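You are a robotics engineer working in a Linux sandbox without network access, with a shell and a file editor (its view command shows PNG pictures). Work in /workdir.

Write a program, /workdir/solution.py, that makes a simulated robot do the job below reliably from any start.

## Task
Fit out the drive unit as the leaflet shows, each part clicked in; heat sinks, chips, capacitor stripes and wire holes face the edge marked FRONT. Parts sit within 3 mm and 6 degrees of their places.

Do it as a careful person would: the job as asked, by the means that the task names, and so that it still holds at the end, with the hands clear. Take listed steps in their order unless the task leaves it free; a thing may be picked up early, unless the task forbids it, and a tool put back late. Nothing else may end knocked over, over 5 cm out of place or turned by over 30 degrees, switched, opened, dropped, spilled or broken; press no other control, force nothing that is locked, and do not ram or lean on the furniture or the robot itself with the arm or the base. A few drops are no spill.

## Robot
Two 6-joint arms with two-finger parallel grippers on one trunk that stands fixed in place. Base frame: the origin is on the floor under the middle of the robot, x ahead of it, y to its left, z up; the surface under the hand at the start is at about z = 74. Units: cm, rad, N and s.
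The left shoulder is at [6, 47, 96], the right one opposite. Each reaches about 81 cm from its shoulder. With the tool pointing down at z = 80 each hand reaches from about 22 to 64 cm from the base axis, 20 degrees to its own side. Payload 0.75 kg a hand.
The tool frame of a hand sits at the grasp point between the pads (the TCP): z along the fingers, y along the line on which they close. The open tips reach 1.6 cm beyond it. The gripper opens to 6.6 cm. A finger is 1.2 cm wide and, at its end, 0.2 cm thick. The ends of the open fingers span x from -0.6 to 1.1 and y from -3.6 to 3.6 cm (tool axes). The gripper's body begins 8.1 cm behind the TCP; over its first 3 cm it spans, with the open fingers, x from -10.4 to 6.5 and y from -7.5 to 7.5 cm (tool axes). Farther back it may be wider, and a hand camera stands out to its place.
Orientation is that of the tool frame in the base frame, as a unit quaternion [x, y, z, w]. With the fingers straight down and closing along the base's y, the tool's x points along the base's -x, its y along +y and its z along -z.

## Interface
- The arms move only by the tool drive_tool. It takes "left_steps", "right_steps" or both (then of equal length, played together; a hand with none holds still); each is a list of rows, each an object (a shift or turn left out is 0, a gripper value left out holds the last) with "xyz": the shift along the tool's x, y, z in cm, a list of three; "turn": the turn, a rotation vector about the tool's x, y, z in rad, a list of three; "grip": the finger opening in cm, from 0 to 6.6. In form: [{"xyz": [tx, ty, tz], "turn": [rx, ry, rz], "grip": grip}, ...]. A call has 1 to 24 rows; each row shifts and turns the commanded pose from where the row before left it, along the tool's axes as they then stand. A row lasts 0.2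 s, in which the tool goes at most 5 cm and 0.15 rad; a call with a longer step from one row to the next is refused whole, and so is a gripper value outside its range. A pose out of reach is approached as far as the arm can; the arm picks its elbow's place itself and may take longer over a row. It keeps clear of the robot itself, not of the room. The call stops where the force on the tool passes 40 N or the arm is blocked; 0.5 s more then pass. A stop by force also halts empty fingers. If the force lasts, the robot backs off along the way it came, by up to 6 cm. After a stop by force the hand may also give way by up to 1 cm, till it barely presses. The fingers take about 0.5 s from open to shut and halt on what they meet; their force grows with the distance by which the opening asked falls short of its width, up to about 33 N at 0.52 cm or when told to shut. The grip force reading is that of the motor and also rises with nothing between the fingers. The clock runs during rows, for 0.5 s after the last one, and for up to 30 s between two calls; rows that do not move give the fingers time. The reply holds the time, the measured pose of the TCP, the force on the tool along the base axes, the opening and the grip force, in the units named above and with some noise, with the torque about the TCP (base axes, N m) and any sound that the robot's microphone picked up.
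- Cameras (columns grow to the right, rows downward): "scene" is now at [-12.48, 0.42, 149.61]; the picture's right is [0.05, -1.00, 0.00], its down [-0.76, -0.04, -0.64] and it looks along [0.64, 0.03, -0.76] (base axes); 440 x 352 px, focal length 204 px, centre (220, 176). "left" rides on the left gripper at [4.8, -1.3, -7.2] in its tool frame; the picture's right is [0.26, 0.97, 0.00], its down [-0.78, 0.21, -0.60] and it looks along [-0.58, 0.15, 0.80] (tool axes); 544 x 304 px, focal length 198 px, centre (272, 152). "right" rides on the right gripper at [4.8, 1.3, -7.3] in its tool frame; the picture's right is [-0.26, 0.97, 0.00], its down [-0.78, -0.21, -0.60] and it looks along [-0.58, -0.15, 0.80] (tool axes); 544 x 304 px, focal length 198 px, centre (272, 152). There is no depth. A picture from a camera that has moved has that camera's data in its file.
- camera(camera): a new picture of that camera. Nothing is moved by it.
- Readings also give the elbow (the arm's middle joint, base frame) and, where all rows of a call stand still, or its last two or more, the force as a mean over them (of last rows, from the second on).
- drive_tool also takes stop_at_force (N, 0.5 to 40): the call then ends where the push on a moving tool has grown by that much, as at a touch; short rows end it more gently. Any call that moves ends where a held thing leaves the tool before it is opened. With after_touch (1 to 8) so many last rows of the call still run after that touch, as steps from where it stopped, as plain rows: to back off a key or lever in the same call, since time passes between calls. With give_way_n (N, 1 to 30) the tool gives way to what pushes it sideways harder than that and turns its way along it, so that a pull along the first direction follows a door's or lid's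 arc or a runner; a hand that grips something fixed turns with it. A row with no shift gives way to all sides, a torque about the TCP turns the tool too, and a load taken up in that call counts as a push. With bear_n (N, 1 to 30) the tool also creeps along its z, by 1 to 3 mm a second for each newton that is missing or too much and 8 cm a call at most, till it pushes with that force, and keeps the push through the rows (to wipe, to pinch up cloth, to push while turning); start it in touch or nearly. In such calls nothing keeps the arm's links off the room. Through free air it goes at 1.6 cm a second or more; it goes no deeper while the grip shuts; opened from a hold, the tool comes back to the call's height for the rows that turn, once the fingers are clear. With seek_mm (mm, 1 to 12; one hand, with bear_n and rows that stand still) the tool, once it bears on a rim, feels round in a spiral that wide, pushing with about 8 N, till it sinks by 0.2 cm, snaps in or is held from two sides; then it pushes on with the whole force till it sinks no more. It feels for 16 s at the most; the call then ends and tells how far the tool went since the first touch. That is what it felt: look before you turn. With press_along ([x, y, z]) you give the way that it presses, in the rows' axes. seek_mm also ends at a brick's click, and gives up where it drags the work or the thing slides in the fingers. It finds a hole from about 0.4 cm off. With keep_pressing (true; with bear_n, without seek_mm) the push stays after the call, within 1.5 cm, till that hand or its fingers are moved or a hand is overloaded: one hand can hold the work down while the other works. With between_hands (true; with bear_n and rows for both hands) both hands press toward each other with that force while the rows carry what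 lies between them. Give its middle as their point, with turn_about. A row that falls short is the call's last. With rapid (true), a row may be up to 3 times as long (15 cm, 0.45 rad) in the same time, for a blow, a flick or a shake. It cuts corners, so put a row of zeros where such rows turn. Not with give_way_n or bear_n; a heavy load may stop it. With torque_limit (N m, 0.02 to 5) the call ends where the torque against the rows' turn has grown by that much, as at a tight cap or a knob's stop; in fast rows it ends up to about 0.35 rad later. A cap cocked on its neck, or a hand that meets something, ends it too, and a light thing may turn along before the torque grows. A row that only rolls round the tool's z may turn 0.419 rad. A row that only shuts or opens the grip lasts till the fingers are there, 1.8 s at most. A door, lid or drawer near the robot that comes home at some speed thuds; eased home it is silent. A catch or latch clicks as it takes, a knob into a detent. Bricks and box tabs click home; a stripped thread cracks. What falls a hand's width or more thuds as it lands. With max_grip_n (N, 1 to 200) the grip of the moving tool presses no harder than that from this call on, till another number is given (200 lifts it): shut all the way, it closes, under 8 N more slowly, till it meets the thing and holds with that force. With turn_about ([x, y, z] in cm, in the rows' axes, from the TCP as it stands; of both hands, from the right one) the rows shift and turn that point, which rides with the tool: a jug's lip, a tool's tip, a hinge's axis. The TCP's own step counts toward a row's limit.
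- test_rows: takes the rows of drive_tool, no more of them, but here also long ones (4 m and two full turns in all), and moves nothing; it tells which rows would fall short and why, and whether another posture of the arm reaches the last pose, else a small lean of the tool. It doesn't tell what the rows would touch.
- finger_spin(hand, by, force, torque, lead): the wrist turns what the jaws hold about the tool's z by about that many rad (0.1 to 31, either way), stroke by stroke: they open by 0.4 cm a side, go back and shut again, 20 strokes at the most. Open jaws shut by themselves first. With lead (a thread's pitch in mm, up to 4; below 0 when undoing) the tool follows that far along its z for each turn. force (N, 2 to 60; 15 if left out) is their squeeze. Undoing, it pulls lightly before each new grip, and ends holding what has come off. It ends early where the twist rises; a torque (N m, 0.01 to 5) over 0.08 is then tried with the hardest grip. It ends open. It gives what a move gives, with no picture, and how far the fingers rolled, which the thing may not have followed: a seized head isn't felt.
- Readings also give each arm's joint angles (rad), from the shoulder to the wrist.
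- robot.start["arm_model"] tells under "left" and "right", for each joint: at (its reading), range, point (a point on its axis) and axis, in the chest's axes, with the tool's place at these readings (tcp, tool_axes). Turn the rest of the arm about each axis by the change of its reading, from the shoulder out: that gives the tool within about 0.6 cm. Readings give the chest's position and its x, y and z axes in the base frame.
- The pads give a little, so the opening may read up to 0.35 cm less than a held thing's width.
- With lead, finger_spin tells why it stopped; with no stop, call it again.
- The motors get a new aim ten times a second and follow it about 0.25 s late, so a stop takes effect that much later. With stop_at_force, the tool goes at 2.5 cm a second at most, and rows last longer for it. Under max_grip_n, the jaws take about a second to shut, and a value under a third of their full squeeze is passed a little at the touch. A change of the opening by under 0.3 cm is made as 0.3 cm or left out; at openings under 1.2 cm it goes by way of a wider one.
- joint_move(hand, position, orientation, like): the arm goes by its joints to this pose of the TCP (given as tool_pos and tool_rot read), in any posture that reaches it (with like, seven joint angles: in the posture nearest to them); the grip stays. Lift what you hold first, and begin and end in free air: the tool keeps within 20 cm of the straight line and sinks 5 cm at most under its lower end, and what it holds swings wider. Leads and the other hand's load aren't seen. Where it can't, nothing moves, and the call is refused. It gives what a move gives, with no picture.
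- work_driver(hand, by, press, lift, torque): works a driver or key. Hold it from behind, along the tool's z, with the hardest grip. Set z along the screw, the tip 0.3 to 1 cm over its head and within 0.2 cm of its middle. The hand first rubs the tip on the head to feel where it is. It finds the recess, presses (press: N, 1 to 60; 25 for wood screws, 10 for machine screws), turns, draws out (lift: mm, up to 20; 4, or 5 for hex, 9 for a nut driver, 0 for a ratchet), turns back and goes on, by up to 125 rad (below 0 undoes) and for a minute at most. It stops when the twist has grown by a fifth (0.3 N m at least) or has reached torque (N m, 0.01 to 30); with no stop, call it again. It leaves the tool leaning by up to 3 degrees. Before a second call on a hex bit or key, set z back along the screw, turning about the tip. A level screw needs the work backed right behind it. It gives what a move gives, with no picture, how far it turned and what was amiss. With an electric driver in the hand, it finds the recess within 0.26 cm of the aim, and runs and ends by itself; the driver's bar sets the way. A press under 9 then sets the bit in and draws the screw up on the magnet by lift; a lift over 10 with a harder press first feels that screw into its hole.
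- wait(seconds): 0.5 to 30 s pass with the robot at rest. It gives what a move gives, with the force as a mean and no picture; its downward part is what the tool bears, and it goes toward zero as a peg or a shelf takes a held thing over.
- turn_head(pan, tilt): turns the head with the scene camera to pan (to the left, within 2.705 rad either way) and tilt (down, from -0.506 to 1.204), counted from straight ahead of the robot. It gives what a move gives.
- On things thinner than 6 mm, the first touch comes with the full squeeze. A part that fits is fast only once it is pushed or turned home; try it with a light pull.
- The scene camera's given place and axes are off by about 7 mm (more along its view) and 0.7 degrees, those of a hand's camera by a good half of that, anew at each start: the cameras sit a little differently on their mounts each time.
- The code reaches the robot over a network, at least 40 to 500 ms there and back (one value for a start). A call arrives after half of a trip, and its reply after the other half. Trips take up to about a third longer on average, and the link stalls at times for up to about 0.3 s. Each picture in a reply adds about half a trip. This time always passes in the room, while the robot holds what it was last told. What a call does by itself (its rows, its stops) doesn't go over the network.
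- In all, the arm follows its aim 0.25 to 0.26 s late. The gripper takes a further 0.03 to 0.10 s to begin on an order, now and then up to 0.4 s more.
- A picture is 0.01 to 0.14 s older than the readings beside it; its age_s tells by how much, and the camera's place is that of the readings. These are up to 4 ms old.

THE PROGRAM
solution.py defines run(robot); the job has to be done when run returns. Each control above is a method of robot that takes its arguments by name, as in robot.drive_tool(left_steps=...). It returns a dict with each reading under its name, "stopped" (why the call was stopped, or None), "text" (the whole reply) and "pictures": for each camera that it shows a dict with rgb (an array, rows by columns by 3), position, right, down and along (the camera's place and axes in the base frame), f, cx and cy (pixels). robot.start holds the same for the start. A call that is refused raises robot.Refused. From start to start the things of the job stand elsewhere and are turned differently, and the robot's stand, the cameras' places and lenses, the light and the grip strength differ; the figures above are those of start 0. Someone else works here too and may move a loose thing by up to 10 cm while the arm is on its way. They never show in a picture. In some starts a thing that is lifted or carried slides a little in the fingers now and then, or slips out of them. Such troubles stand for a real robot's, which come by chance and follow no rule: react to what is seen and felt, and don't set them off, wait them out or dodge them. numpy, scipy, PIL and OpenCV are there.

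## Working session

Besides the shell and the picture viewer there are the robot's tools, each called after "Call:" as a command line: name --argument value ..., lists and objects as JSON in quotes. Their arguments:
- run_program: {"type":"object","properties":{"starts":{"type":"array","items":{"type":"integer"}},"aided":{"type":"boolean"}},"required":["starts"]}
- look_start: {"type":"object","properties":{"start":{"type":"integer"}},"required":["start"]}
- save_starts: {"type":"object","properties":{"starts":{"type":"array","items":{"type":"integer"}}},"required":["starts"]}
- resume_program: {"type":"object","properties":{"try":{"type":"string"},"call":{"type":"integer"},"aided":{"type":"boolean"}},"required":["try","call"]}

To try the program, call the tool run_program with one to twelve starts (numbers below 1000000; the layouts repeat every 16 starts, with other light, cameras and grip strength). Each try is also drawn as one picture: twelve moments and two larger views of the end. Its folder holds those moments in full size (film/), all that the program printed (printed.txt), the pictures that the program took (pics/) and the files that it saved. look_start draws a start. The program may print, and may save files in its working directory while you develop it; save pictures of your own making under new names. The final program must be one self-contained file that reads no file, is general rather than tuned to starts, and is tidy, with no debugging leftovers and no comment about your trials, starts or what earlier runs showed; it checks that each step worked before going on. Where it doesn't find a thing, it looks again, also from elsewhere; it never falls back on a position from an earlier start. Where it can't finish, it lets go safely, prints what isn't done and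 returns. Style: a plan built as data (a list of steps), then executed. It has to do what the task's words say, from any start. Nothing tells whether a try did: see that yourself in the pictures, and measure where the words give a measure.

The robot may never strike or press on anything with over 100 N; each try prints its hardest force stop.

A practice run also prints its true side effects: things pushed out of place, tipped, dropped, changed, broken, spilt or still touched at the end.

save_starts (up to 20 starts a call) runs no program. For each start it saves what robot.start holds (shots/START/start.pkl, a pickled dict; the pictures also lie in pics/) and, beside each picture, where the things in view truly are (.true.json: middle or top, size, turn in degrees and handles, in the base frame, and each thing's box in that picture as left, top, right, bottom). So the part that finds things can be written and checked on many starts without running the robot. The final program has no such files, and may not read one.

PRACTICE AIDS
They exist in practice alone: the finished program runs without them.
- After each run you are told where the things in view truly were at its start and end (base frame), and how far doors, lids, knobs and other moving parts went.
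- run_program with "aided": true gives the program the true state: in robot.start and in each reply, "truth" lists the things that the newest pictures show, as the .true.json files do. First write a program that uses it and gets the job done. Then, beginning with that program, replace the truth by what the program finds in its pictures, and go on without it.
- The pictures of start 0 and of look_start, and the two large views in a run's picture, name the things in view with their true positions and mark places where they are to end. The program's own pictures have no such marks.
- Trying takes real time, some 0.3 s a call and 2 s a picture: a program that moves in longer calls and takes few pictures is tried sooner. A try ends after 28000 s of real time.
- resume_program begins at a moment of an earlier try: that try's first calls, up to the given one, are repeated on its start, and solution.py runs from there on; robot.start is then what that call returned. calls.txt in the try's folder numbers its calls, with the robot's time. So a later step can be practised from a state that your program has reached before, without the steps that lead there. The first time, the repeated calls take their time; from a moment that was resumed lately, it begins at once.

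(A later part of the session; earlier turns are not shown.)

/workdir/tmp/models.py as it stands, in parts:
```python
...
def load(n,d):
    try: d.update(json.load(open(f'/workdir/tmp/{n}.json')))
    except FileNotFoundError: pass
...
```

```bash
cd /workdir; grep -h play runs/010*/log.txt | awk '{printf "%s/%s ", $6,$7}'; echo; cat runs/010*/printed.txt | grep -v '^ \|Trace'; grep -h cal runs/010*/log.txt | awk '{printf "%s%s ", $4,($5=="True"?"":"F")}'; echo; grep -h 'settle\|approach' runs/010_start{96,98}/log.txt | cut -d'l' -f1,2 | head -48; python3 - <<'E'
import pickle,glob
for f in sorted(glob.glob('runs/010*/rec.pkl')):
    F=open(f,'rb');seen={}
    try:
        while 1:
            n,k,r=pickle.load(F)
            for t in r.get('truth',[]):
                if t['name'].split()[-1] not in('unit','card','relay','capacitor','choke','fuse','block'):seen[t['name']]={k:v for k,v in t.items() if k not in('box','name')}
    except EOFError:pass
    if seen:print(f[9:-8],seen)
E
```

```text
16.97/6.48 16.51/4.78 16.85/5.68 16.65/7.42 18.23/7.24 14.75/6.76 15.38/5.95 21.31/3. 14.74/9.23 15.93/5.73 15.29/7.61 18.13/4.26 17.98/5.29 15.82/6.69 16.37/7.9 13.8/8.87 16.39/3. 15.1/6.98 15.49/5.46 18.38/6.42 18.02/7.09 15.63/7.02 16.07/7.05 17.58/4.7 
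KeyError: 'leaflet'
KeyError: 'leaflet'
0.81 0.75 0.75 0.79 0.71 0.76 0.83 0.78 0.77 0.78 0.7 0.76 0.82 0.8 0.78 0.78 0.72 0.69 0.78 0.7 0.75 0.77 0.79 0.78 0.71 0.67 0.72 0.77 0.69 0.7 0.82 0.75 0.78 0.75 0.66 0.68 0.77 0.66 0.69 0.83 0.75 0.79 0.8 0.7 0.72 0.82 0.76 0.81 0.78 0.71 0.72 0.81 0.71 0.76 0.8 0.68 0.78 0.78 0.76 0.77 0.83 0.76 0.76 0.79 0.72 0.76 0.81 0.65 0.77 0.72 0.74 0.65 
27 51 approach
27 51   settle [ 0.25 -0.03 -5.13] [-0.67  0.15 -0.28] 
28 54   settle [ 0.1   0.1  -0.22] [ 0.06 -0.59  0.15] 
29 55   settle [-0.17  0.09 -0.04] [0.05 0.21 0.17] 
30 56   settle [-0.01  0.02  0.12] [ 0.09 -0.    0.07] 
31 57   settle [0.06 0.01 0.08] [-0.   -0.13  0.07] 
38 62 approach
38 62   settle [ 0.01  0.02 -5.49] [-0.38 -0.02 -0.36] 
39 65   settle [ 0.1   0.05 -0.12] [-0.07  0.12  0.15] 
40 66   settle [-0.03 -0.03  0.1 ] [0.04 0.15 0.04] 
47 73 approach
47 73   settle [ 0.26  0.4  -4.15] [ 1.6  -0.46 -0.33] 
48 76   settle [-0.1  -0.03 -0.21] [-0.15 -0.09 -0.08] 
49 77   settle [-0.    0.11  0.05] [-0.15 -0.08 -0.06] 
50 78   settle [ 0.09 -0.04  0.09] [0.17 0.1  0.09] 
51 79   settle [-0.01 -0.03  0.02] [ 0.01 -0.22 -0.07] 
59 89 approach
59 89   settle [ 0.41 -0.42 -5.19] [0.5  0.67 0.46] 
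60 92   settle [0.03 0.17 0.31] [ 0.19 -0.77 -0.24] 
61 93   settle [-0.27 -0.12 -0.26] [ 0.13  0.62 -0.37] 
62 94   settle [-0.   -0.03  0.01] [-0.08 -0.    0.23] 
69 101 approach
69 101   settle [-0.17  0.03 -3.84] [ 0.51 -1.1  -0.34] 
70 103   settle [ 0.12  0.04 -0.28] [ 0.04 -0.18 -0.03] 
71 104   settle [0.18 0.04 0.1 ] [-0.   -0.43 -0.02] 
72 105   settle [-0.05 -0.04  0.1 ] [-0.06  0.26  0.1 ] 
73 106   settle [-0.11 -0.09  0.07] [0.02 0.4  0.1 ] 
27 49 approach
27 49   settle [ 0.08 -0.02 -5.44] [0.05 0.6  0.38] 
28 51   settle [0.03 0.05 0.02] [-0.07  0.24 -0.1 ] 
35 58 approach
35 58   settle [ 0.15  0.12 -5.22] [-0.33  0.17 -0.24] 
36 60   settle [0.1  0.07 0.  ] [-0.13  0.32 -0.13] 
37 61   settle [-0.04 -0.06 -0.04] [ 0.08 -0.22  0.3 ] 
38 62   settle [ 0.06 -0.11  0.39] [ 0.07 -0.22  0.03] 
39 63   settle [ 0.02 -0.03  0.02] [-0.12 -0.1   0.04] 
46 70 approach
46 70   settle [ 1.69 -0.45 -2.53] [-1.26 -1.84 -0.13] 
47 72   settle [-0.13 -0.04 -0.52] [0.23 0.25 0.16] 
48 73   settle [-0.18  0.03 -0.12] [0.1  0.57 0.16] 
49 74   settle [0.22 0.02 0.37] [-0.25 -0.45  0.03] 
50 75   settle [0.11 0.06 0.26] [ 0.02 -0.3  -0.18] 
59 84 approach
59 84   settle [ 0.16  0.   -5.28] [ 0.23  0.32 -0.23] 
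60 87   settle [ 0.03 -0.04 -0.13] [-0.09  0.28  0.2 ] 
61 88   settle [0.03 0.06 0.09] [ 0.   -0.18 -0.01] 
68 94 approach
68 94   settle [ 0.86  0.48 -2.85] [ 2.19 -0.88 -0.27] 
start100 {'leaflet': {'centre': [78.2, -2.2, 87.3], 'size': [42.0, 19.3, 26.5], 'yaw': -92.0, 'tilt': 0, 'foot_top_z': [74.0, 100.5]}}
start101 {'leaflet': {'centre': [77.3, -4.6, 87.3], 'size': [42.0, 19.3, 26.5], 'yaw': -87.0, 'tilt': 0, 'foot_top_z': [74.0, 100.5]}}
start102 {'leaflet': {'centre': [83.0, -4.5, 87.3], 'size': [42.0, 19.3, 26.5], 'yaw': -88.0, 'tilt': 0, 'foot_top_z': [74.0, 100.5]}}
start105 {'leaflet': {'centre': [77.4, -6.1, 87.3], 'size': [42.0, 19.3, 26.5], 'yaw': -94.0, 'tilt': 0, 'foot_top_z': [74.0, 100.5]}}
start107 {'leaflet': {'centre': [76.6, 10.0, 87.3], 'size': [42.0, 19.3, 26.5], 'yaw': -86.0, 'tilt': 0, 'foot_top_z': [74.0, 100.5]}}
start99 {'leaflet': {'centre': [78.7, -1.0, 87.3], 'size': [42.0, 19.3, 26.5], 'yaw': -85.0, 'tilt': 0, 'foot_top_z': [74.0, 100.5]}}
```

```bash
cd /workdir && ls src tmp && wc -l src/*.py
```

```text
src:
a_geom.py
b_shapes.py
b_things.py
c_vision.py
d_arm.py
e_room.py
f_body.py
g_eyes.py

tmp:
BP.json
FP.json
PP.json
a.png
b.png
base.py
c.png
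crops.py
dev.py
exp1.py
exp2.py
fitboard.py
fitboard2.py
fitfinger.py
fitparts.py
kin.py
kin2.py
kin3.py
lay.py
lens.py
mk.sh
models.py
mont.py
mounts.pkl
ortho.py
parts.py
poses.pkl
t1.py
   97 src/a_geom.py
   74 src/b_shapes.py
  146 src/b_things.py
  224 src/c_vision.py
  116 src/d_arm.py
  124 src/e_room.py
  153 src/f_body.py
   70 src/g_eyes.py
 1004 total
```

```bash
cd /workdir && cat src/a_geom.py src/b_shapes.py src/b_things.py
```

```text
"""Fits out the drive unit: finds each part, brings it to its socket and clicks it in."""
import itertools
from collections import namedtuple
from functools import lru_cache

import cv2
import numpy as np
from scipy import sparse
from scipy.spatial.distance import cdist
from scipy.spatial.transform import Rotation

cv2.setNumThreads(1)

# ---------------------------------------------------------------- geometry (cm, rad; poses are 4 x 4)

X, Y, Z = np.eye(3)
DEG = np.pi / 180
norm = np.linalg.norm


def rot_x(a):
    c, s = np.cos(a), np.sin(a)
    return np.array([[1, 0, 0], [0, c, -s], [0, s, c]])


def rot_y(a):
    c, s = np.cos(a), np.sin(a)
    return np.array([[c, 0, s], [0, 1, 0], [-s, 0, c]])


def rot_z(a):
    c, s = np.cos(a), np.sin(a)
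    return np.array([[c, -s, 0], [s, c, 0], [0, 0, 1]])


def rot_of(vector):
    return cv2.Rodrigues(np.asarray(vector, float))[0]


def vector_of(rot):
    return Rotation.from_matrix(rot).as_rotvec()


def pose_of(place=(0, 0, 0), rot=None):
    pose = np.eye(4)
    pose[:3, 3] = place
    if rot is not None:
        pose[:3, :3] = rot
    return pose


def inverse(pose):
    return pose_of(-pose[:3, 3] @ pose[:3, :3], pose[:3, :3].T)


def carry(pose, points):
    return np.asarray(points) @ pose[:3, :3].T + pose[:3, 3]


def shifted(pose, shift):
    return pose_of(pose[:3, 3] + shift, pose[:3, :3])


def stepped(pose, step):
    """The pose after a shift and a turn along its own axes."""
    return pose @ pose_of(step[:3], rot_of(step[3:]))


def step_between(start, end):
    rel = inverse(start) @ end
    return np.r_[rel[:3, 3], vector_of(rel[:3, :3])]


def apart(a, b):
    """Distance and angle between two poses."""
    step = step_between(a, b)
    return norm(step[:3]), norm(step[3:])


def skew(v):
    return np.array([[0, -v[2], v[1]], [v[2], 0, -v[0]], [-v[1], v[0], 0]])


def adjoint(pose):
    """Turns a small step along the axes of a pose into one along the axes of its parent frame."""
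    out = np.zeros((6, 6))
    out[:3, :3] = out[3:, 3:] = pose[:3, :3]
    out[:3, 3:] = skew(pose[:3, 3]) @ pose[:3, :3]
    return out


def belief(rot, shift, turn):
    """Information matrix of a pose with spreads given along the axes of its parent frame."""
    both = adjoint(pose_of(rot=rot))
    return both.T @ np.diag(np.r_[shift * np.ones(3), turn * np.ones(3)] ** -2.0) @ both


# ---------------------------------------------------------------- what the things look like

PAINT = dict(
    pcb=(58, 108, 62), black=(52, 51, 52), white=(215, 212, 202), gold=(200, 170, 80), steel=(190, 190, 182),
    leaf=(58, 118, 64), green=(75, 155, 85), orange=(205, 115, 48), red=(170, 35, 35), yellow=(200, 170, 35),
    blue=(48, 85, 180), navy=(45, 80, 135), tan=(150, 135, 85), copper=(150, 115, 45), hole=(14, 16, 14),
    sleeve=(58, 66, 72), finger=(42, 43, 42), fin=(110, 112, 110))


class Shape:
    """A surface made of painted quadrilaterals; those of one patch share a shade."""

    def __init__(self):
        self.quads, self.patch, self.paints, self.dims = [], [], [], []

    def add(self, quads, paint, dim=1.0):
        self.quads += list(quads)
        self.patch += [len(self.paints)] * len(quads)
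        self.paints.append(paint)
        self.dims.append(dim)

    def band(self, lower, upper, paint, share=1, dim=1.0):
        """The skin between two loops that run anticlockwise."""
        quads = np.stack([lower, np.roll(lower, -1, 0), np.roll(upper, -1, 0), upper], 1)
        for i in range(0, len(quads), share):
            self.add(quads[i:i + share], paint, dim)

    def cap(self, loop, paint, dim=1.0):
        last = len(loop) - 1
        self.add([loop[[i, i + 1, last - i - 1, last - i]] for i in range(len(loop) // 2 - 1)], paint, dim)

    def box(self, x, y, size, bottom, top, paint, lid=None):
        lower, upper = oblong(x, y, size, bottom), oblong(x, y, size, top)
        self.band(lower, upper, paint)
        self.cap(upper, lid or paint)
        self.cap(lower[::-1], paint)

    def well(self, outer, inner, top, paint, share=1):
        """A wall on the loop outer, round a floor whose edge is the loop inner."""
        rims = [loop * (1, 1, 0) + top * Z for loop in (outer, inner)]
        self.band(outer, rims[0], paint, share)
        self.band(rims[0], rims[1], paint, len(outer))
        self.band(rims[1], inner, paint, share, 0.85)
        self.cap(inner, paint, 0.85)

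    def join(self, other, pose):
        self.quads += list(carry(pose, other.quads))
        self.patch += list(other.patch + len(self.paints))
        self.paints += other.paints
        self.dims += other.dims

    def done(self):
        self.quads, self.patch = np.array(self.quads, float), np.array(self.patch)
        q = self.quads
        normals = np.zeros((len(self.paints), 3))
        np.add.at(normals, self.patch, np.cross(q[:, 2] - q[:, 0], q[:, 3] - q[:, 1]))
        self.normals = normals / (norm(normals, axis=1, keepdims=True) + 1e-9)
        self.colours = np.array([PAINT[p] for p in self.paints]) * np.array(self.dims)[:, None]
        self.low, self.high = q.min((0, 1)), q.max((0, 1))
        self.middle = (self.low + self.high) / 2
        self.corners = np.array(list(itertools.product(*zip(self.low, self.high))))
        return self


def oblong(x, y, size, z):
    return np.array([[-.5, -.5, 0], [.5, -.5, 0], [.5, .5, 0], [-.5, .5, 0]]) * (*size, 0) + (x, y, z)


def circle(x, y, radius, z, n=20):
    a = np.arange(n) * 2 * np.pi / n
    radius = radius * np.sqrt(2 * np.pi / n / np.sin(2 * np.pi / n))
    return np.c_[x + radius * np.cos(a), y + radius * np.sin(a), np.full(n, z)]


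def front_face(x, y, width, bottom, top):
    return np.array([[-.5, 0, bottom], [.5, 0, bottom], [.5, 0, top], [-.5, 0, top]]) * (width, 0, 1) + (x, y, 0)


def card_shape(length, paint):
    shape = Shape()
    shape.box(0, 0, (length, 0.24), 1.0, 5.2, paint)
    shape.box(0, 0, (length - 1.4, 0.24), 0, 1.0, paint)
    if paint == 'tan':
        shape.box(0, -0.245, (4.2, 0.25), 1.9, 5.0, 'fin', 'white')
        for x in np.linspace(-2.03, 2.03, 9):
            shape.box(x, -0.745, (0.16, 0.75), 1.9, 5.0, 'fin', 'white')
    else:
        shape.box(-1.25, -0.26, (2.05, 0.28), 2.25, 4.3, 'black')
        shape.box(1.5, -0.26, (1.9, 0.28), 3.3, 4.3, 'black')
    return shape.done()


def relay_shape():
    shape = Shape()
    shape.box(0, 0, (1.8, 2.8), 0.6, 3.6, 'orange')
    for x, y in itertools.product((-0.46, 0.46), (-0.92, 0.92)):
        shape.box(x, y, (0.5, 0.1), 0, 0.6, 'steel')
    return shape.done()


def capacitor_shape():
    shape = Shape()
    loops = [circle(0, 0, radius, z) for radius, z in ((1.18, 0), (1.18, 3.88), (1.08, 3.98), (0.93, 3.98))]
    for lower, upper, paint, share in zip(loops, loops[1:], ('sleeve', 'black', 'black'), (2, 4, 20)):
        shape.band(lower, upper, paint, share)
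    shape.cap(loops[-1], 'steel')
    shape.cap(loops[0][::-1], 'black')
    shape.box(0, -1.1, (0.85, 0.2), 0.15, 3.9, 'steel')
    shape.box(0, -0.82, (0.88, 0.68), 3.9, 4.0, 'steel', 'white')
    return shape.done()


def choke_shape():
    shape = Shape()
    shape.box(0, 0, (2.8, 2.8), 0, 0.9, 'black')
    loops = [circle(0, 0, radius, z) for radius, z in ((1.25, 0.9), (1.25, 2.2), (1.05, 2.4), (0.42, 2.4), (0.42, 0.9))]
    for lower, upper, paint, share in zip(loops, loops[1:], ('copper', 'copper', 'copper', 'hole'), (2, 4, 4, 20)):
        shape.band(lower, upper, paint, share)
    return shape.done()


def fuse_shape(paint):
    shape = Shape()
    shape.box(0, 0, (2.9, 0.86), 1.2, 3.3, paint)
    for x in (-0.83, 0.83):
        shape.box(x, 0, (0.85, 0.2), 0, 1.2, 'steel')
    return shape.done()


def block_shape(ways):
    shape = Shape()
    shape.box(0, 0, (0.76 * ways + 0.2, 1.8), 0, 2.58, 'green')
    for x in (np.arange(ways) - (ways - 1) / 2) * 0.76:
        shape.cap(circle(x, 0.26, 0.23, 2.6, 8), 'steel')
        shape.add([front_face(x, -0.91, 0.46, 1.3, 2.05)], 'hole')
    return shape.done()


def finger_loops(gap, side):
    """Sections through a finger in the tool's frame, from its tip back."""
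    z = np.array([1.6, -1.0, -2.4, -3.2, -4.0, -4.6, -5.2, -5.7, -6.2, -6.8, -9.0])
    near = [0.735, 1.305, 1.604, 1.778, 1.918, 2.617, 2.746, 2.507, 1.951, 2.091, 1.082]
    far = -0.215 - 0.333 * (1.6 - z)
    inner, outer = -0.014 + 0.089 * (1.6 - z), np.minimum(0.134 + 0.403 * (1.6 - z), 2.465)
    return [oblong((a + b) / 2, side * (gap + c + d) / 2, (a - b, d - c), h)
            for a, b, c, d, h in zip(near, far, inner, outer, z)]


def finger_quads(gap):
    shape = Shape()
    for side in (1, -1):
        loops = finger_loops(gap, side)
        for upper, lower in zip(loops, loops[1:]):
            shape.band(lower, upper, 'finger')
        shape.cap(loops[0], 'finger')
    return np.array(shape.quads)


# ---------------------------------------------------------------- the job

TABLE, PCB, FLOOR = 74.0, 2.4, 2.6
TIP = np.array([0.26, 0, 1.6])
Socket = namedtuple('Socket', 'outer inner top paint contacts')
Kind = namedtuple('Kind', 'sort shape paint turns socket')
Step = namedtuple('Step', 'part x y')

KINDS = {
    'power card': Kind('card', card_shape(5.4, 'tan'), 'tan', 1, Socket((4.95, 1.2), (4.32, 0.54), 3.5, 'black', 0)),
    'control card': Kind('card', card_shape(6.2, 'navy'), 'navy', 1, Socket((5.78, 1.2), (5.1, 0.54), 3.5, 'white', 0)),
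    'relay': Kind('relay', relay_shape(), 'orange', 2, Socket((2.33, 3.32), (2.0, 3.0), 3.9, 'black', 0.45)),
    'capacitor': Kind('capacitor', capacitor_shape(), 'sleeve', 1, Socket((3.04, 3.04), (2.62, 2.62), 3.35, 'black', 0.62)),
    'choke': Kind('choke', choke_shape(), 'copper', 4, Socket((3.4, 3.4), (2.94, 2.94), 3.2, 'white', 0.7))}
for colour in ('blue', 'red', 'yellow'):
    KINDS[f'{colour} fuse'] = Kind('fuse', fuse_shape(colour), colour, 2, Socket((3.34, 1.14), (2.74, 0.52), 3.8, 'black', 0))
for count in (2, 3, 4, 5):
    KINDS[f'{count}-way terminal block'] = Kind('block', block_shape(count), 'green', 1, Socket(
        (0.76 * count + 0.74, 2.34), (0.76 * count + 0.4, 2.0), 3.4, 'leaf', 0.19 * count + 0.05))

# The leaflet's steps. Places are in the board's frame: x to the right seen from FRONT, y to the back.
PLAN = [
    Step('power card', -10.0, 7.2), Step('power card', -3.4, 7.2), Step('power card', 3.2, 7.2),
    Step('control card', 10.1, 7.2),
    Step('relay', -11.0, 2.2), Step('relay', -6.2, 2.2), Step('relay', -1.4, 2.2),
    Step('capacitor', 4.5, 2.4), Step('capacitor', 10.3, 2.4),
    Step('choke', 4.5, -2.4), Step('choke', 10.3, -2.4),
    Step('blue fuse', -11.0, -2.5), Step('red fuse', -6.2, -2.5), Step('yellow fuse', -1.4, -2.5),
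    Step('3-way terminal block', -10.8, -7.2), Step('5-way terminal block', -4.0, -7.2),
    Step('2-way terminal block', 2.5, -7.2), Step('4-way terminal block', 9.0, -7.2)]


def seat_of(step):
    return pose_of((step.x, step.y, FLOOR))


@lru_cache(None)
def board_shape(filled=()):
    """The drive unit with the parts of these steps in it."""
    shape = Shape()
    loops = [oblong(0, 0, size, z) for size, z in (
        ((27.7, 19.2), 1.0), ((27.7, 19.2), PCB - 0.2), ((27.56, 19.08), PCB - 0.2), ((27.56, 19.08), PCB))]
    for lower, upper, paint in zip(loops, loops[1:], ('steel', 'steel', 'leaf')):
        shape.band(lower, upper, paint)
    shape.cap(loops[-1], 'pcb')
    for x, y in itertools.product((-13.2, 0, 13.2), (-9.0, 9.0)):
        shape.band(circle(x, y, 0.29, PCB + 0.03, 8), circle(x, y, 0.1, PCB + 0.03, 8), 'steel', 8)
    for step in PLAN:
        kind, (_, x, y) = KINDS[step.part], step
        outer, inner, top, paint, contacts = kind.socket
        if kind.sort == 'capacitor':
            shape.well(circle(x, y, outer[0] / 2, PCB), circle(x, y, inner[0] / 2, FLOOR - 0.04), top, paint, 4)
            shape.box(x, y - 1.69, (0.96, 0.79), PCB, 3.44, 'white')
        else:
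            shape.well(oblong(x, y, outer, PCB), oblong(x, y, inner, FLOOR - 0.04), top, paint)
        if contacts:
            shape.add([oblong(x + side * contacts, y, (0.33, 0.83), FLOOR - 0.02) for side in (-1, 1)], 'gold')
        if step in filled:
            shape.join(kind.shape, seat_of(step))
    return shape.done()
```

```bash
cd /workdir && cat src/c_vision.py src/d_arm.py
```

```text
# ---------------------------------------------------------------- drawing shapes and fitting them to pictures


def runs_of(counts):
    """For runs of these lengths: the run of each element and its place in that run."""
    run = np.repeat(np.arange(len(counts), dtype=np.int32), counts)
    return run, np.arange(len(run), dtype=np.int32) - np.repeat((np.cumsum(counts) - counts).astype(np.int32), counts)


def draw(quads, f, cx, cy, width, height):
    """Per pixel the nearest quadrilateral (counted from 1, 0 for none) and its inverse depth."""
    normals = np.cross(quads[:, 2] - quads[:, 0], quads[:, 3] - quads[:, 1])
    offsets = (normals * quads.mean(1)).sum(1)
    shown = np.flatnonzero((offsets < -1e-6) & (quads[..., 2].max(1) > 0.3))
    quads, planes = quads[shown], normals[shown] / offsets[shown, None]
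    edges = np.cross(quads, np.roll(quads, -1, 1)) + (1e-18, 0, -1e-12)
    ahead = quads[..., 2].min(1) > 0.05
    v = f * quads[..., 1] / np.maximum(quads[..., 2], 0.05) + cy - 0.5
    first = np.where(ahead, np.ceil(v.min(1)), 0).clip(0, height).astype(int)
    last = np.where(ahead, np.ceil(v.max(1)), height).clip(0, height).astype(int)
    face, row = runs_of(last - first)
    row = row + first[face]
    y = (row + 0.5 - cy) / f
    a, b, c = edges.T[:, :, face]
    cut = -(b * y + c) / a * f + cx - 0.5
    left = np.ceil(np.where(a < 0, cut, 0).max(0, initial=0).clip(0, width)).astype(int)
    right = np.ceil(np.where(a > 0, cut, width).min(0, initial=width).clip(0, width)).astype(int)
    counts = np.maximum(right - left, 0)
    along = runs_of(counts)[1]
    plane = planes[face] * 2.0 ** 19
    start = plane[:, 0] * (left + 0.5 - cx) / f + plane[:, 1] * y + plane[:, 2]
    near = np.repeat(start.astype('f'), counts) + np.repeat((plane[:, 0] / f).astype('f'), counts) * along.astype('f')
    packed = (near.clip(0, 2 ** 20 - 1).astype(np.int32) << 11) + np.repeat((shown[face] + 1).astype(np.int32), counts)
    canvas = np.zeros(height * width, np.int32)
    np.maximum.at(canvas, np.repeat(row * width + left, counts) + along, packed)
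    canvas = canvas.reshape(height, width)
    return canvas & 2047, (canvas >> 11).astype('f') / 2 ** 19


def blur(image, sigma):
    size = 2 * int(2.5 * sigma + 0.5) + 1
    return cv2.GaussianBlur(image, (size, size), sigma)


def grow(image, by):
    return cv2.dilate(image, np.ones((2 * by + 1, 2 * by + 1), np.uint8))


def shrink(image, by):
    height, width = image.shape[0] // by, image.shape[1] // by
    return cv2.resize(image[:height * by, :width * by], (width, height), interpolation=cv2.INTER_AREA)


def spread(image, weight):
    """Carries the colours of the weighted pixels smoothly over the whole image."""
    small = shrink(np.dstack([image * weight[..., None], weight]), 2)
    field = blur(small, 1.0) + 0.02 * blur(small, 4.0) + 1e-4 * (small.mean((0, 1)) + 1e-6)
    return cv2.resize(field[..., :3] / field[..., 3:], image.shape[1::-1])


def detail(image):
    return blur(image, 0.7) - blur(image, 2.5)


class View:
    """A picture with its camera; free is 1 where the camera's own fingers are not in the way."""

    def __init__(self, picture):
        self.rgb = np.ascontiguousarray(picture['rgb'], np.uint8)
        self.f, self.cx, self.cy = picture['f'], picture['cx'], picture['cy']
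        axes = np.array([picture['right'], picture['down'], picture['along']]).T
        self.pose = pose_of(picture['position'], rot_of(vector_of(axes)))
        self.height, self.width = self.rgb.shape[:2]
        self.free = np.ones((self.height, self.width), 'f')

    def pixels(self, points):
        """Picture places of points in the camera's frame."""
        return points[..., :2] / np.maximum(points[..., 2:], 0.3) * self.f + (self.cx, self.cy)

    def ray(self, u, v):
        return self.pose[:3, :3] @ ((u - self.cx) / self.f, (v - self.cy) / self.f, 1)

    def window(self, points, scale, margin=7):
        """Left, top, right and bottom round points, in pixels that are scale times as wide."""
        uv = self.pixels(points) / scale
        size = (self.width // scale, self.height // scale)
        return np.r_[np.clip(uv.min(0) - margin, 0, size), np.clip(uv.max(0) + margin + 1, 0, size)].astype(int)

    def outline(self, quads):
        return (draw(quads, self.f, self.cx, self.cy, self.width, self.height)[0] > 0).astype('f')


class Sketch:
    """A shape drawn into a window of a view, with its shades matched to what the view shows."""

    def __init__(self, view, shape, pose, scale, window, cover=None, trust=6.0):
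        left, top, right, bottom = window
        width, height = right - left, bottom - top
        self.f, self.cx, self.cy = view.f / scale, view.cx / scale - left, view.cy / scale - top
        self.size, self.cover = (width, height), cover
        self.fine = 3 if width * height < 16000 else 2
        part = np.s_[top * scale:bottom * scale, left * scale:right * scale]
        self.seen = shrink(view.rgb[part].astype('f'), scale)
        shares, self.near = self.shares(shape, pose)
        glossy = np.array([0, 0] + [p == 'pcb' for p in shape.paints], 'f')
        outside, hidden, gloss = (shares @ np.c_[np.eye(len(glossy), 2, dtype='f'), glossy]).T.reshape(3, height, width)
        self.inside = 1 - outside - hidden
        self.free = 1 - grow(((hidden > 0) | (shrink(view.free[part], scale) < 0.99)).astype('f'), 1)
        self.ground = np.zeros_like(self.seen)
        for area in (outside, gloss):
            if area.any():
                self.ground += area[..., None] * spread(self.seen, (grow(1 - area, 1) < 0.01) * self.free)
        up = shape.normals @ (view.pose[2, :3] @ pose[:3, :3])
        guess = np.vstack([np.zeros((2, 3)), shape.colours * (0.58 + 0.42 * up.clip(-0.3, 1))[:, None]]).astype('f')
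        solid = ((self.inside - gloss > 0.9) * self.free).ravel()
        gain = (solid @ self.seen.reshape(-1, 3).sum(1) + 3e3) / (solid @ (shares @ guess.sum(1)) + 3e3)
        painted = (1 - glossy)[:, None] * (np.arange(len(glossy)) > 1)[:, None]
        self.guess = guess * np.float32(np.clip(gain, 0.6, 1.5)) * painted
        self.colours = self.guess.copy()
        self.counts = (shares.T @ self.free.ravel())[:, None]
        for _ in range(3 if trust < np.inf else 0):
            miss = (self.seen - self.paint(shares)) * self.free[..., None]
            pull = shares.T @ miss.reshape(-1, 3) + trust * (self.guess - self.colours)
            self.colours += painted * pull / (self.counts + trust)
        self.drawn = self.paint(shares)
        self.drawn += (self.seen - self.drawn) * (1 - self.free[..., None])

    def shares(self, shape, pose):
        """How much of each pixel is ground, cover and each patch; and each pixel's inverse depth."""
        (width, height), n = self.size, self.fine
        quads, patch = carry(pose, shape.quads), np.r_[0, shape.patch + 2]
        if self.cover is not None:
            quads, patch = np.concatenate([quads, self.cover]), np.r_[patch, np.ones(len(self.cover), int)]
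        faces, near = draw(quads, self.f * n, self.cx * n, self.cy * n, width * n, height * n)
        labels = patch.astype(np.int32)[faces.reshape(height, n, width, n).transpose(0, 2, 1, 3).ravel()]
        parts = (np.full(len(labels), 1 / n ** 2, 'f'), labels, np.arange(0, len(labels) + 1, n * n, dtype=np.int32))
        return sparse.csr_matrix(parts, shape=(width * height, len(shape.paints) + 2)), grow(near, 1)[1::n, 1::n]

    def paint(self, shares):
        return blur((shares @ self.colours).reshape(self.seen.shape) + self.ground, 0.55)

    def slopes(self, pose):
        """The telling pixels, their points on the shape and how their colours change with the pose."""
        self.model = detail(self.drawn)
        du, dv = (cv2.Sobel(self.model, -1, *d, ksize=1, scale=0.5) for d in ((1, 0), (0, 1)))
        near = grow(self.near, 1)
        near = np.where(near > 0, near, grow(near, 2))
        usable = (near > 0) & (grow(1 - self.free, 1) == 0) & (cv2.transform(du * du + dv * dv, np.ones((1, 3))) > 1.0)
        usable[:2] = usable[-2:] = usable[:, :2] = usable[:, -2:] = False
        v, u = np.nonzero(usable)
        thin = len(u) // 6000 + 1
        v, u = v[::thin], u[::thin]
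        rays = np.c_[(u + 0.5 - self.cx) / self.f, (v + 0.5 - self.cy) / self.f, np.ones(len(u))]
        points = carry(inverse(pose), rays / near[v, u, None])
        flows = [(pose[i, :3] - rays[:, i, None] * pose[2, :3]) * (self.f * near[v, u, None]) for i in (0, 1)]
        flow_u, flow_v = (np.hstack([flow, np.cross(points, flow)]).astype('f')[:, None] for flow in flows)
        return v, u, points, du[v, u, :, None] * flow_u + dv[v, u, :, None] * flow_v


class Fit:
    """The pose of a shape in a camera's frame, the information on it and how well the picture agrees (0 to 1)."""

    def __init__(self, view, shape, pose, scales, prior, expected=None, cover=None):
        self.pose, self.info, self.match, self.sketch = pose, np.zeros((6, 6)), 0.0, None
        expected = pose if expected is None else expected
        for scale in scales:
            window = view.window(carry(self.pose, shape.corners), scale)
            if min(window[2:] - window[:2]) < 8:
                return
            self.sketch = Sketch(view, shape, self.pose, scale, window, cover, 6.0 if scale == 1 else 20.0)
            self.improve(self.sketch, prior, expected)

    def improve(self, sketch, prior, expected):
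        v, u, points, slopes = sketch.slopes(self.pose)
        if len(u) < 12:
            self.match = 0.0
            return
        seen, wanted, flat = detail(sketch.seen), sketch.model[v, u], slopes.reshape(-1, 6)
        plot = np.zeros(sketch.free.shape, 'f')
        plot[v, u] = 1
        density = cv2.blur(plot, (5, 5))[v, u]
        for _ in range(5):
            p = carry(self.pose, points)
            places = p[:, :2] / p[:, 2:] * sketch.f + (sketch.cx - 0.5, sketch.cy - 0.5)
            found = cv2.remap(seen, places.astype('f')[None], None, cv2.INTER_LINEAR)[0]
            miss = found - wanted
            plot[v, u] = np.einsum('ij,ij->i', miss, miss)
            weight = 0.15 / (12 + cv2.blur(plot, (5, 5))[v, u] / density)
            weighted = flat * np.repeat(weight, 3)[:, None]
            self.info = (weighted.T @ flat).astype(float)
            pull = prior @ step_between(self.pose, expected) - weighted.T @ miss.ravel()
            self.pose = stepped(self.pose, np.linalg.solve(self.info + prior, pull))
        even = 1 / (150 + blur(cv2.transform(sketch.model ** 2, np.ones((1, 3))), 2.0)[v, u, None])
        self.match = float((even * found * wanted).sum() / np.sqrt((even * found ** 2).sum() * (even * wanted ** 2).sum() + 1e-9))


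def slide(view, shape, pose, scale, reach, rolls=(0,), cover=None):
    """Turns a pose about the camera to where the shape, slid by up to reach pixels, agrees best."""
    best = (-np.inf, pose)
    pad = int(reach / scale) + 1
    for roll in rolls:
        middle = carry(pose, (shape.low + shape.high) / 2)
        rolled = pose_of(rot=rot_of(middle / norm(middle) * roll)) @ pose
        window = view.window(carry(rolled, shape.corners), scale, pad + 3)
        if min(window[2:] - window[:2]) < 8:
            continue
        sketch = Sketch(view, shape, rolled, scale, window, cover, np.inf)
        free = 1 - grow(1 - sketch.free, 1)
        v, u = np.nonzero(sketch.inside * free)
        if len(u) < 5:
            continue
        seen, drawn = (d * (free / np.sqrt(blur((d * d).sum(2), 2.0) + 100))[..., None]
                       for d in (detail(sketch.seen), detail(sketch.drawn)))
        drawn *= grow(sketch.inside, 2)[..., None]
        scores = cv2.matchTemplate(np.pad(seen, ((pad, pad), (pad, pad), (0, 0))), drawn, cv2.TM_CCORR)
        scores /= (drawn ** 2).sum() + 1e-6
        _, score, _, at = cv2.minMaxLoc(scores)
        if score > best[0]:
            a = np.array([u.mean() + 0.5 - sketch.cx, v.mean() + 0.5 - sketch.cy, sketch.f])
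            b = a + (at[0] - pad, at[1] - pad, 0)
            best = (score, pose_of(rot=rot_of(np.cross(a, b) / norm(a) / norm(b))) @ rolled)
    return best


# ---------------------------------------------------------------- the arms

UPPER_ARM, FOREARM, HAND = 30.594, 30.0, 20.0
OPEN = 6.6
DOWN = np.diag([-1.0, 1.0, -1.0])
# Waist, upper arm from the vertical, elbow bend, forearm roll, wrist pitch, wrist spin.
LOWEST = np.array([-2.0, -0.9, 0.36, -2.85, 0.25, -2.88])
HIGHEST = np.array([2.0, 1.37, 2.8, 2.85, 2.06, 2.88])
# Spreads of an arm's errors: six joint zeros, the place of its base, the seat of its gripper.
ARM_SPREADS = np.r_[0.012, 0.012, 0.015, 0.05, 0.05, 0.05, 0.6, 0.6, 0.6, 0.15, 0.1, 0.15, 0.006, 0.006, 0.006]


def turns(axis, angles):
    """Rotations about the x, y or z axis (0, 1, 2) for an array of angles."""
    i, j = (axis + 1) % 3, (axis + 2) % 3
    out = np.zeros(np.shape(angles) + (3, 3))
    out[..., axis, axis] = 1
    out[..., i, i] = out[..., j, j] = np.cos(angles)
    out[..., j, i] = np.sin(angles)
    out[..., i, j] = -out[..., j, i]
    return out


def poses_of(places, rots):
    out = np.zeros(np.broadcast_shapes(np.shape(places)[:-1], np.shape(rots)[:-2]) + (4, 4))
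    out[..., :3, :3], out[..., :3, 3], out[..., 3, 3] = rots, places, 1
    return out


def slack(joints):
    """How far the joints stay within their working ranges; below 0 they are outside."""
    return np.minimum(joints - LOWEST, HIGHEST - joints).min(-1)


class Arm:
    """One arm. Poses are true ones, except aim and reading, which are as the motors count."""

    def __init__(self, name, start):
        self.name, self.side = name, 1 if name == 'left' else -1
        self.shoulder = np.array([6.0, 47.0 * self.side, 96.0])
        self.errors = np.zeros(len(ARM_SPREADS))
        self.note(start)
        self.aim = self.reading
        self.play, self.strain = np.array([0.002, 0.012, 0.007, 0.002, 0.002, 0.002]), np.zeros(6)
        along, right = np.array([-0.577, 0.153 * self.side, 0.8023]), np.array([0.2563 * self.side, 0.9666, 0])
        self.mount = pose_of((4.82, -1.28 * self.side, -7.25), rot_of(vector_of(np.c_[right, np.cross(along, right), along])))
        self.part = self.hold = None

    def note(self, reply):
        turn = Rotation.from_quat(reply[f'{self.name}_tool_rot'])
        self.reading = pose_of(reply[f'{self.name}_tool_pos'], turn.as_matrix())
        self.gap = reply[f'{self.name}_finger_gap']

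    def links(self, joints):
        """Elbow, wrist and tool pose for joint angles."""
        waist, upper, bend, roll, pitch, spin = np.moveaxis(joints, -1, 0)
        base = turns(2, waist)
        fore = base @ turns(1, upper + bend)
        rot = fore @ turns(2, roll) @ turns(1, pitch) @ turns(2, spin)
        elbow = self.shoulder + UPPER_ARM * (base @ turns(1, upper))[..., 2]
        wrist = elbow + FOREARM * fore[..., 2]
        return elbow, wrist, poses_of(wrist + HAND * rot[..., 2], rot)

    def angles(self, poses):
        """Joint angles of a faultless arm for tool poses; out of reach, the elbow is straight."""
        wrist = poses[..., :3, 3] - HAND * poses[..., :3, 2] - self.shoulder
        span = norm(wrist, axis=-1)
        waist = np.arctan2(wrist[..., 1], wrist[..., 0])
        bend = np.arccos(np.clip((span ** 2 - UPPER_ARM ** 2 - FOREARM ** 2) / (2 * UPPER_ARM * FOREARM), -1, 1))
        upper = np.arccos(wrist[..., 2] / span) - np.arctan2(FOREARM * np.sin(bend), UPPER_ARM + FOREARM * np.cos(bend))
        rest = np.swapaxes(turns(2, waist) @ turns(1, upper + bend), -1, -2) @ poses[..., :3, :3]
        return np.stack([waist, upper, bend, np.arctan2(rest[..., 1, 2], rest[..., 0, 2]),
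                         np.arccos(rest[..., 2, 2].clip(-1, 1)), np.arctan2(rest[..., 2, 1], -rest[..., 2, 0])], -1)

    def joints_for(self, poses):
        """True joint angles for true tool poses."""
        return self.angles(pose_of(-self.errors[6:9]) @ poses @ inverse(stepped(np.eye(4), self.errors[9:])))

    def counted(self, joints):
        """The pose that the motors count at true joint angles."""
        return self.links(joints - self.errors[:6])[2]

    def truly(self, reading, errors=None):
        errors = self.errors if errors is None else errors
        return stepped(shifted(self.links(self.angles(reading) + errors[:6])[2], errors[6:9]), errors[9:])

    @property
    def pose(self):
        return self.truly(self.reading)

    @property
    def joints(self):
        return self.angles(self.reading) + self.errors[:6]

    def fingers(self, view, mount=None):
        return view.outline(carry(inverse(self.mount if mount is None else mount), finger_quads(self.gap)))

    def find_mount(self, views):
        """Finds where the camera sits on the gripper from the outline of the fingers in several views."""
        images = [blur(view.rgb.astype('f'), 0.6) for view in views]
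        lit = [(a.max(2) > 125) | ((a.max(2) - a.min(2) > 24) & (a.max(2) > 80)) for a in images]
        dark = cv2.morphologyEx((np.mean(lit, 0) < 0.2).astype('f'), cv2.MORPH_OPEN, np.ones((3, 3)))
        weights = np.zeros((views[0].height // 2, views[0].width // 2), 'f')
        weights[:120] = shrink(grow(self.fingers(views[0]), 16), 2)[:120]
        weights[:, 70:200] *= 2.5
        prior, step = 3 / np.repeat((0.3, 0.005), 3) ** 2, np.zeros(6)
        for sigma in (6, 6, 4, 3, 2, 2, 1.2, 1.2, 1.2):
            drawn, *others = (blur(shrink(self.fingers(views[0], stepped(self.mount, step + d)), 2), sigma).ravel()
                              for d in np.eye(7, 6, -1) * np.repeat((0.04, 0.004), 3))
            slopes = (np.array(others) - drawn) / np.repeat((0.04, 0.004), 3)[:, None]
            miss = blur(shrink(dark, 2), sigma).ravel() - drawn
            weighted = slopes * weights.ravel() / (1 + (miss / 0.3) ** 2)
            step += np.linalg.solve(weighted @ slopes.T + np.diag(prior), weighted @ miss - prior * step)
        self.mount = stepped(self.mount, step)
```

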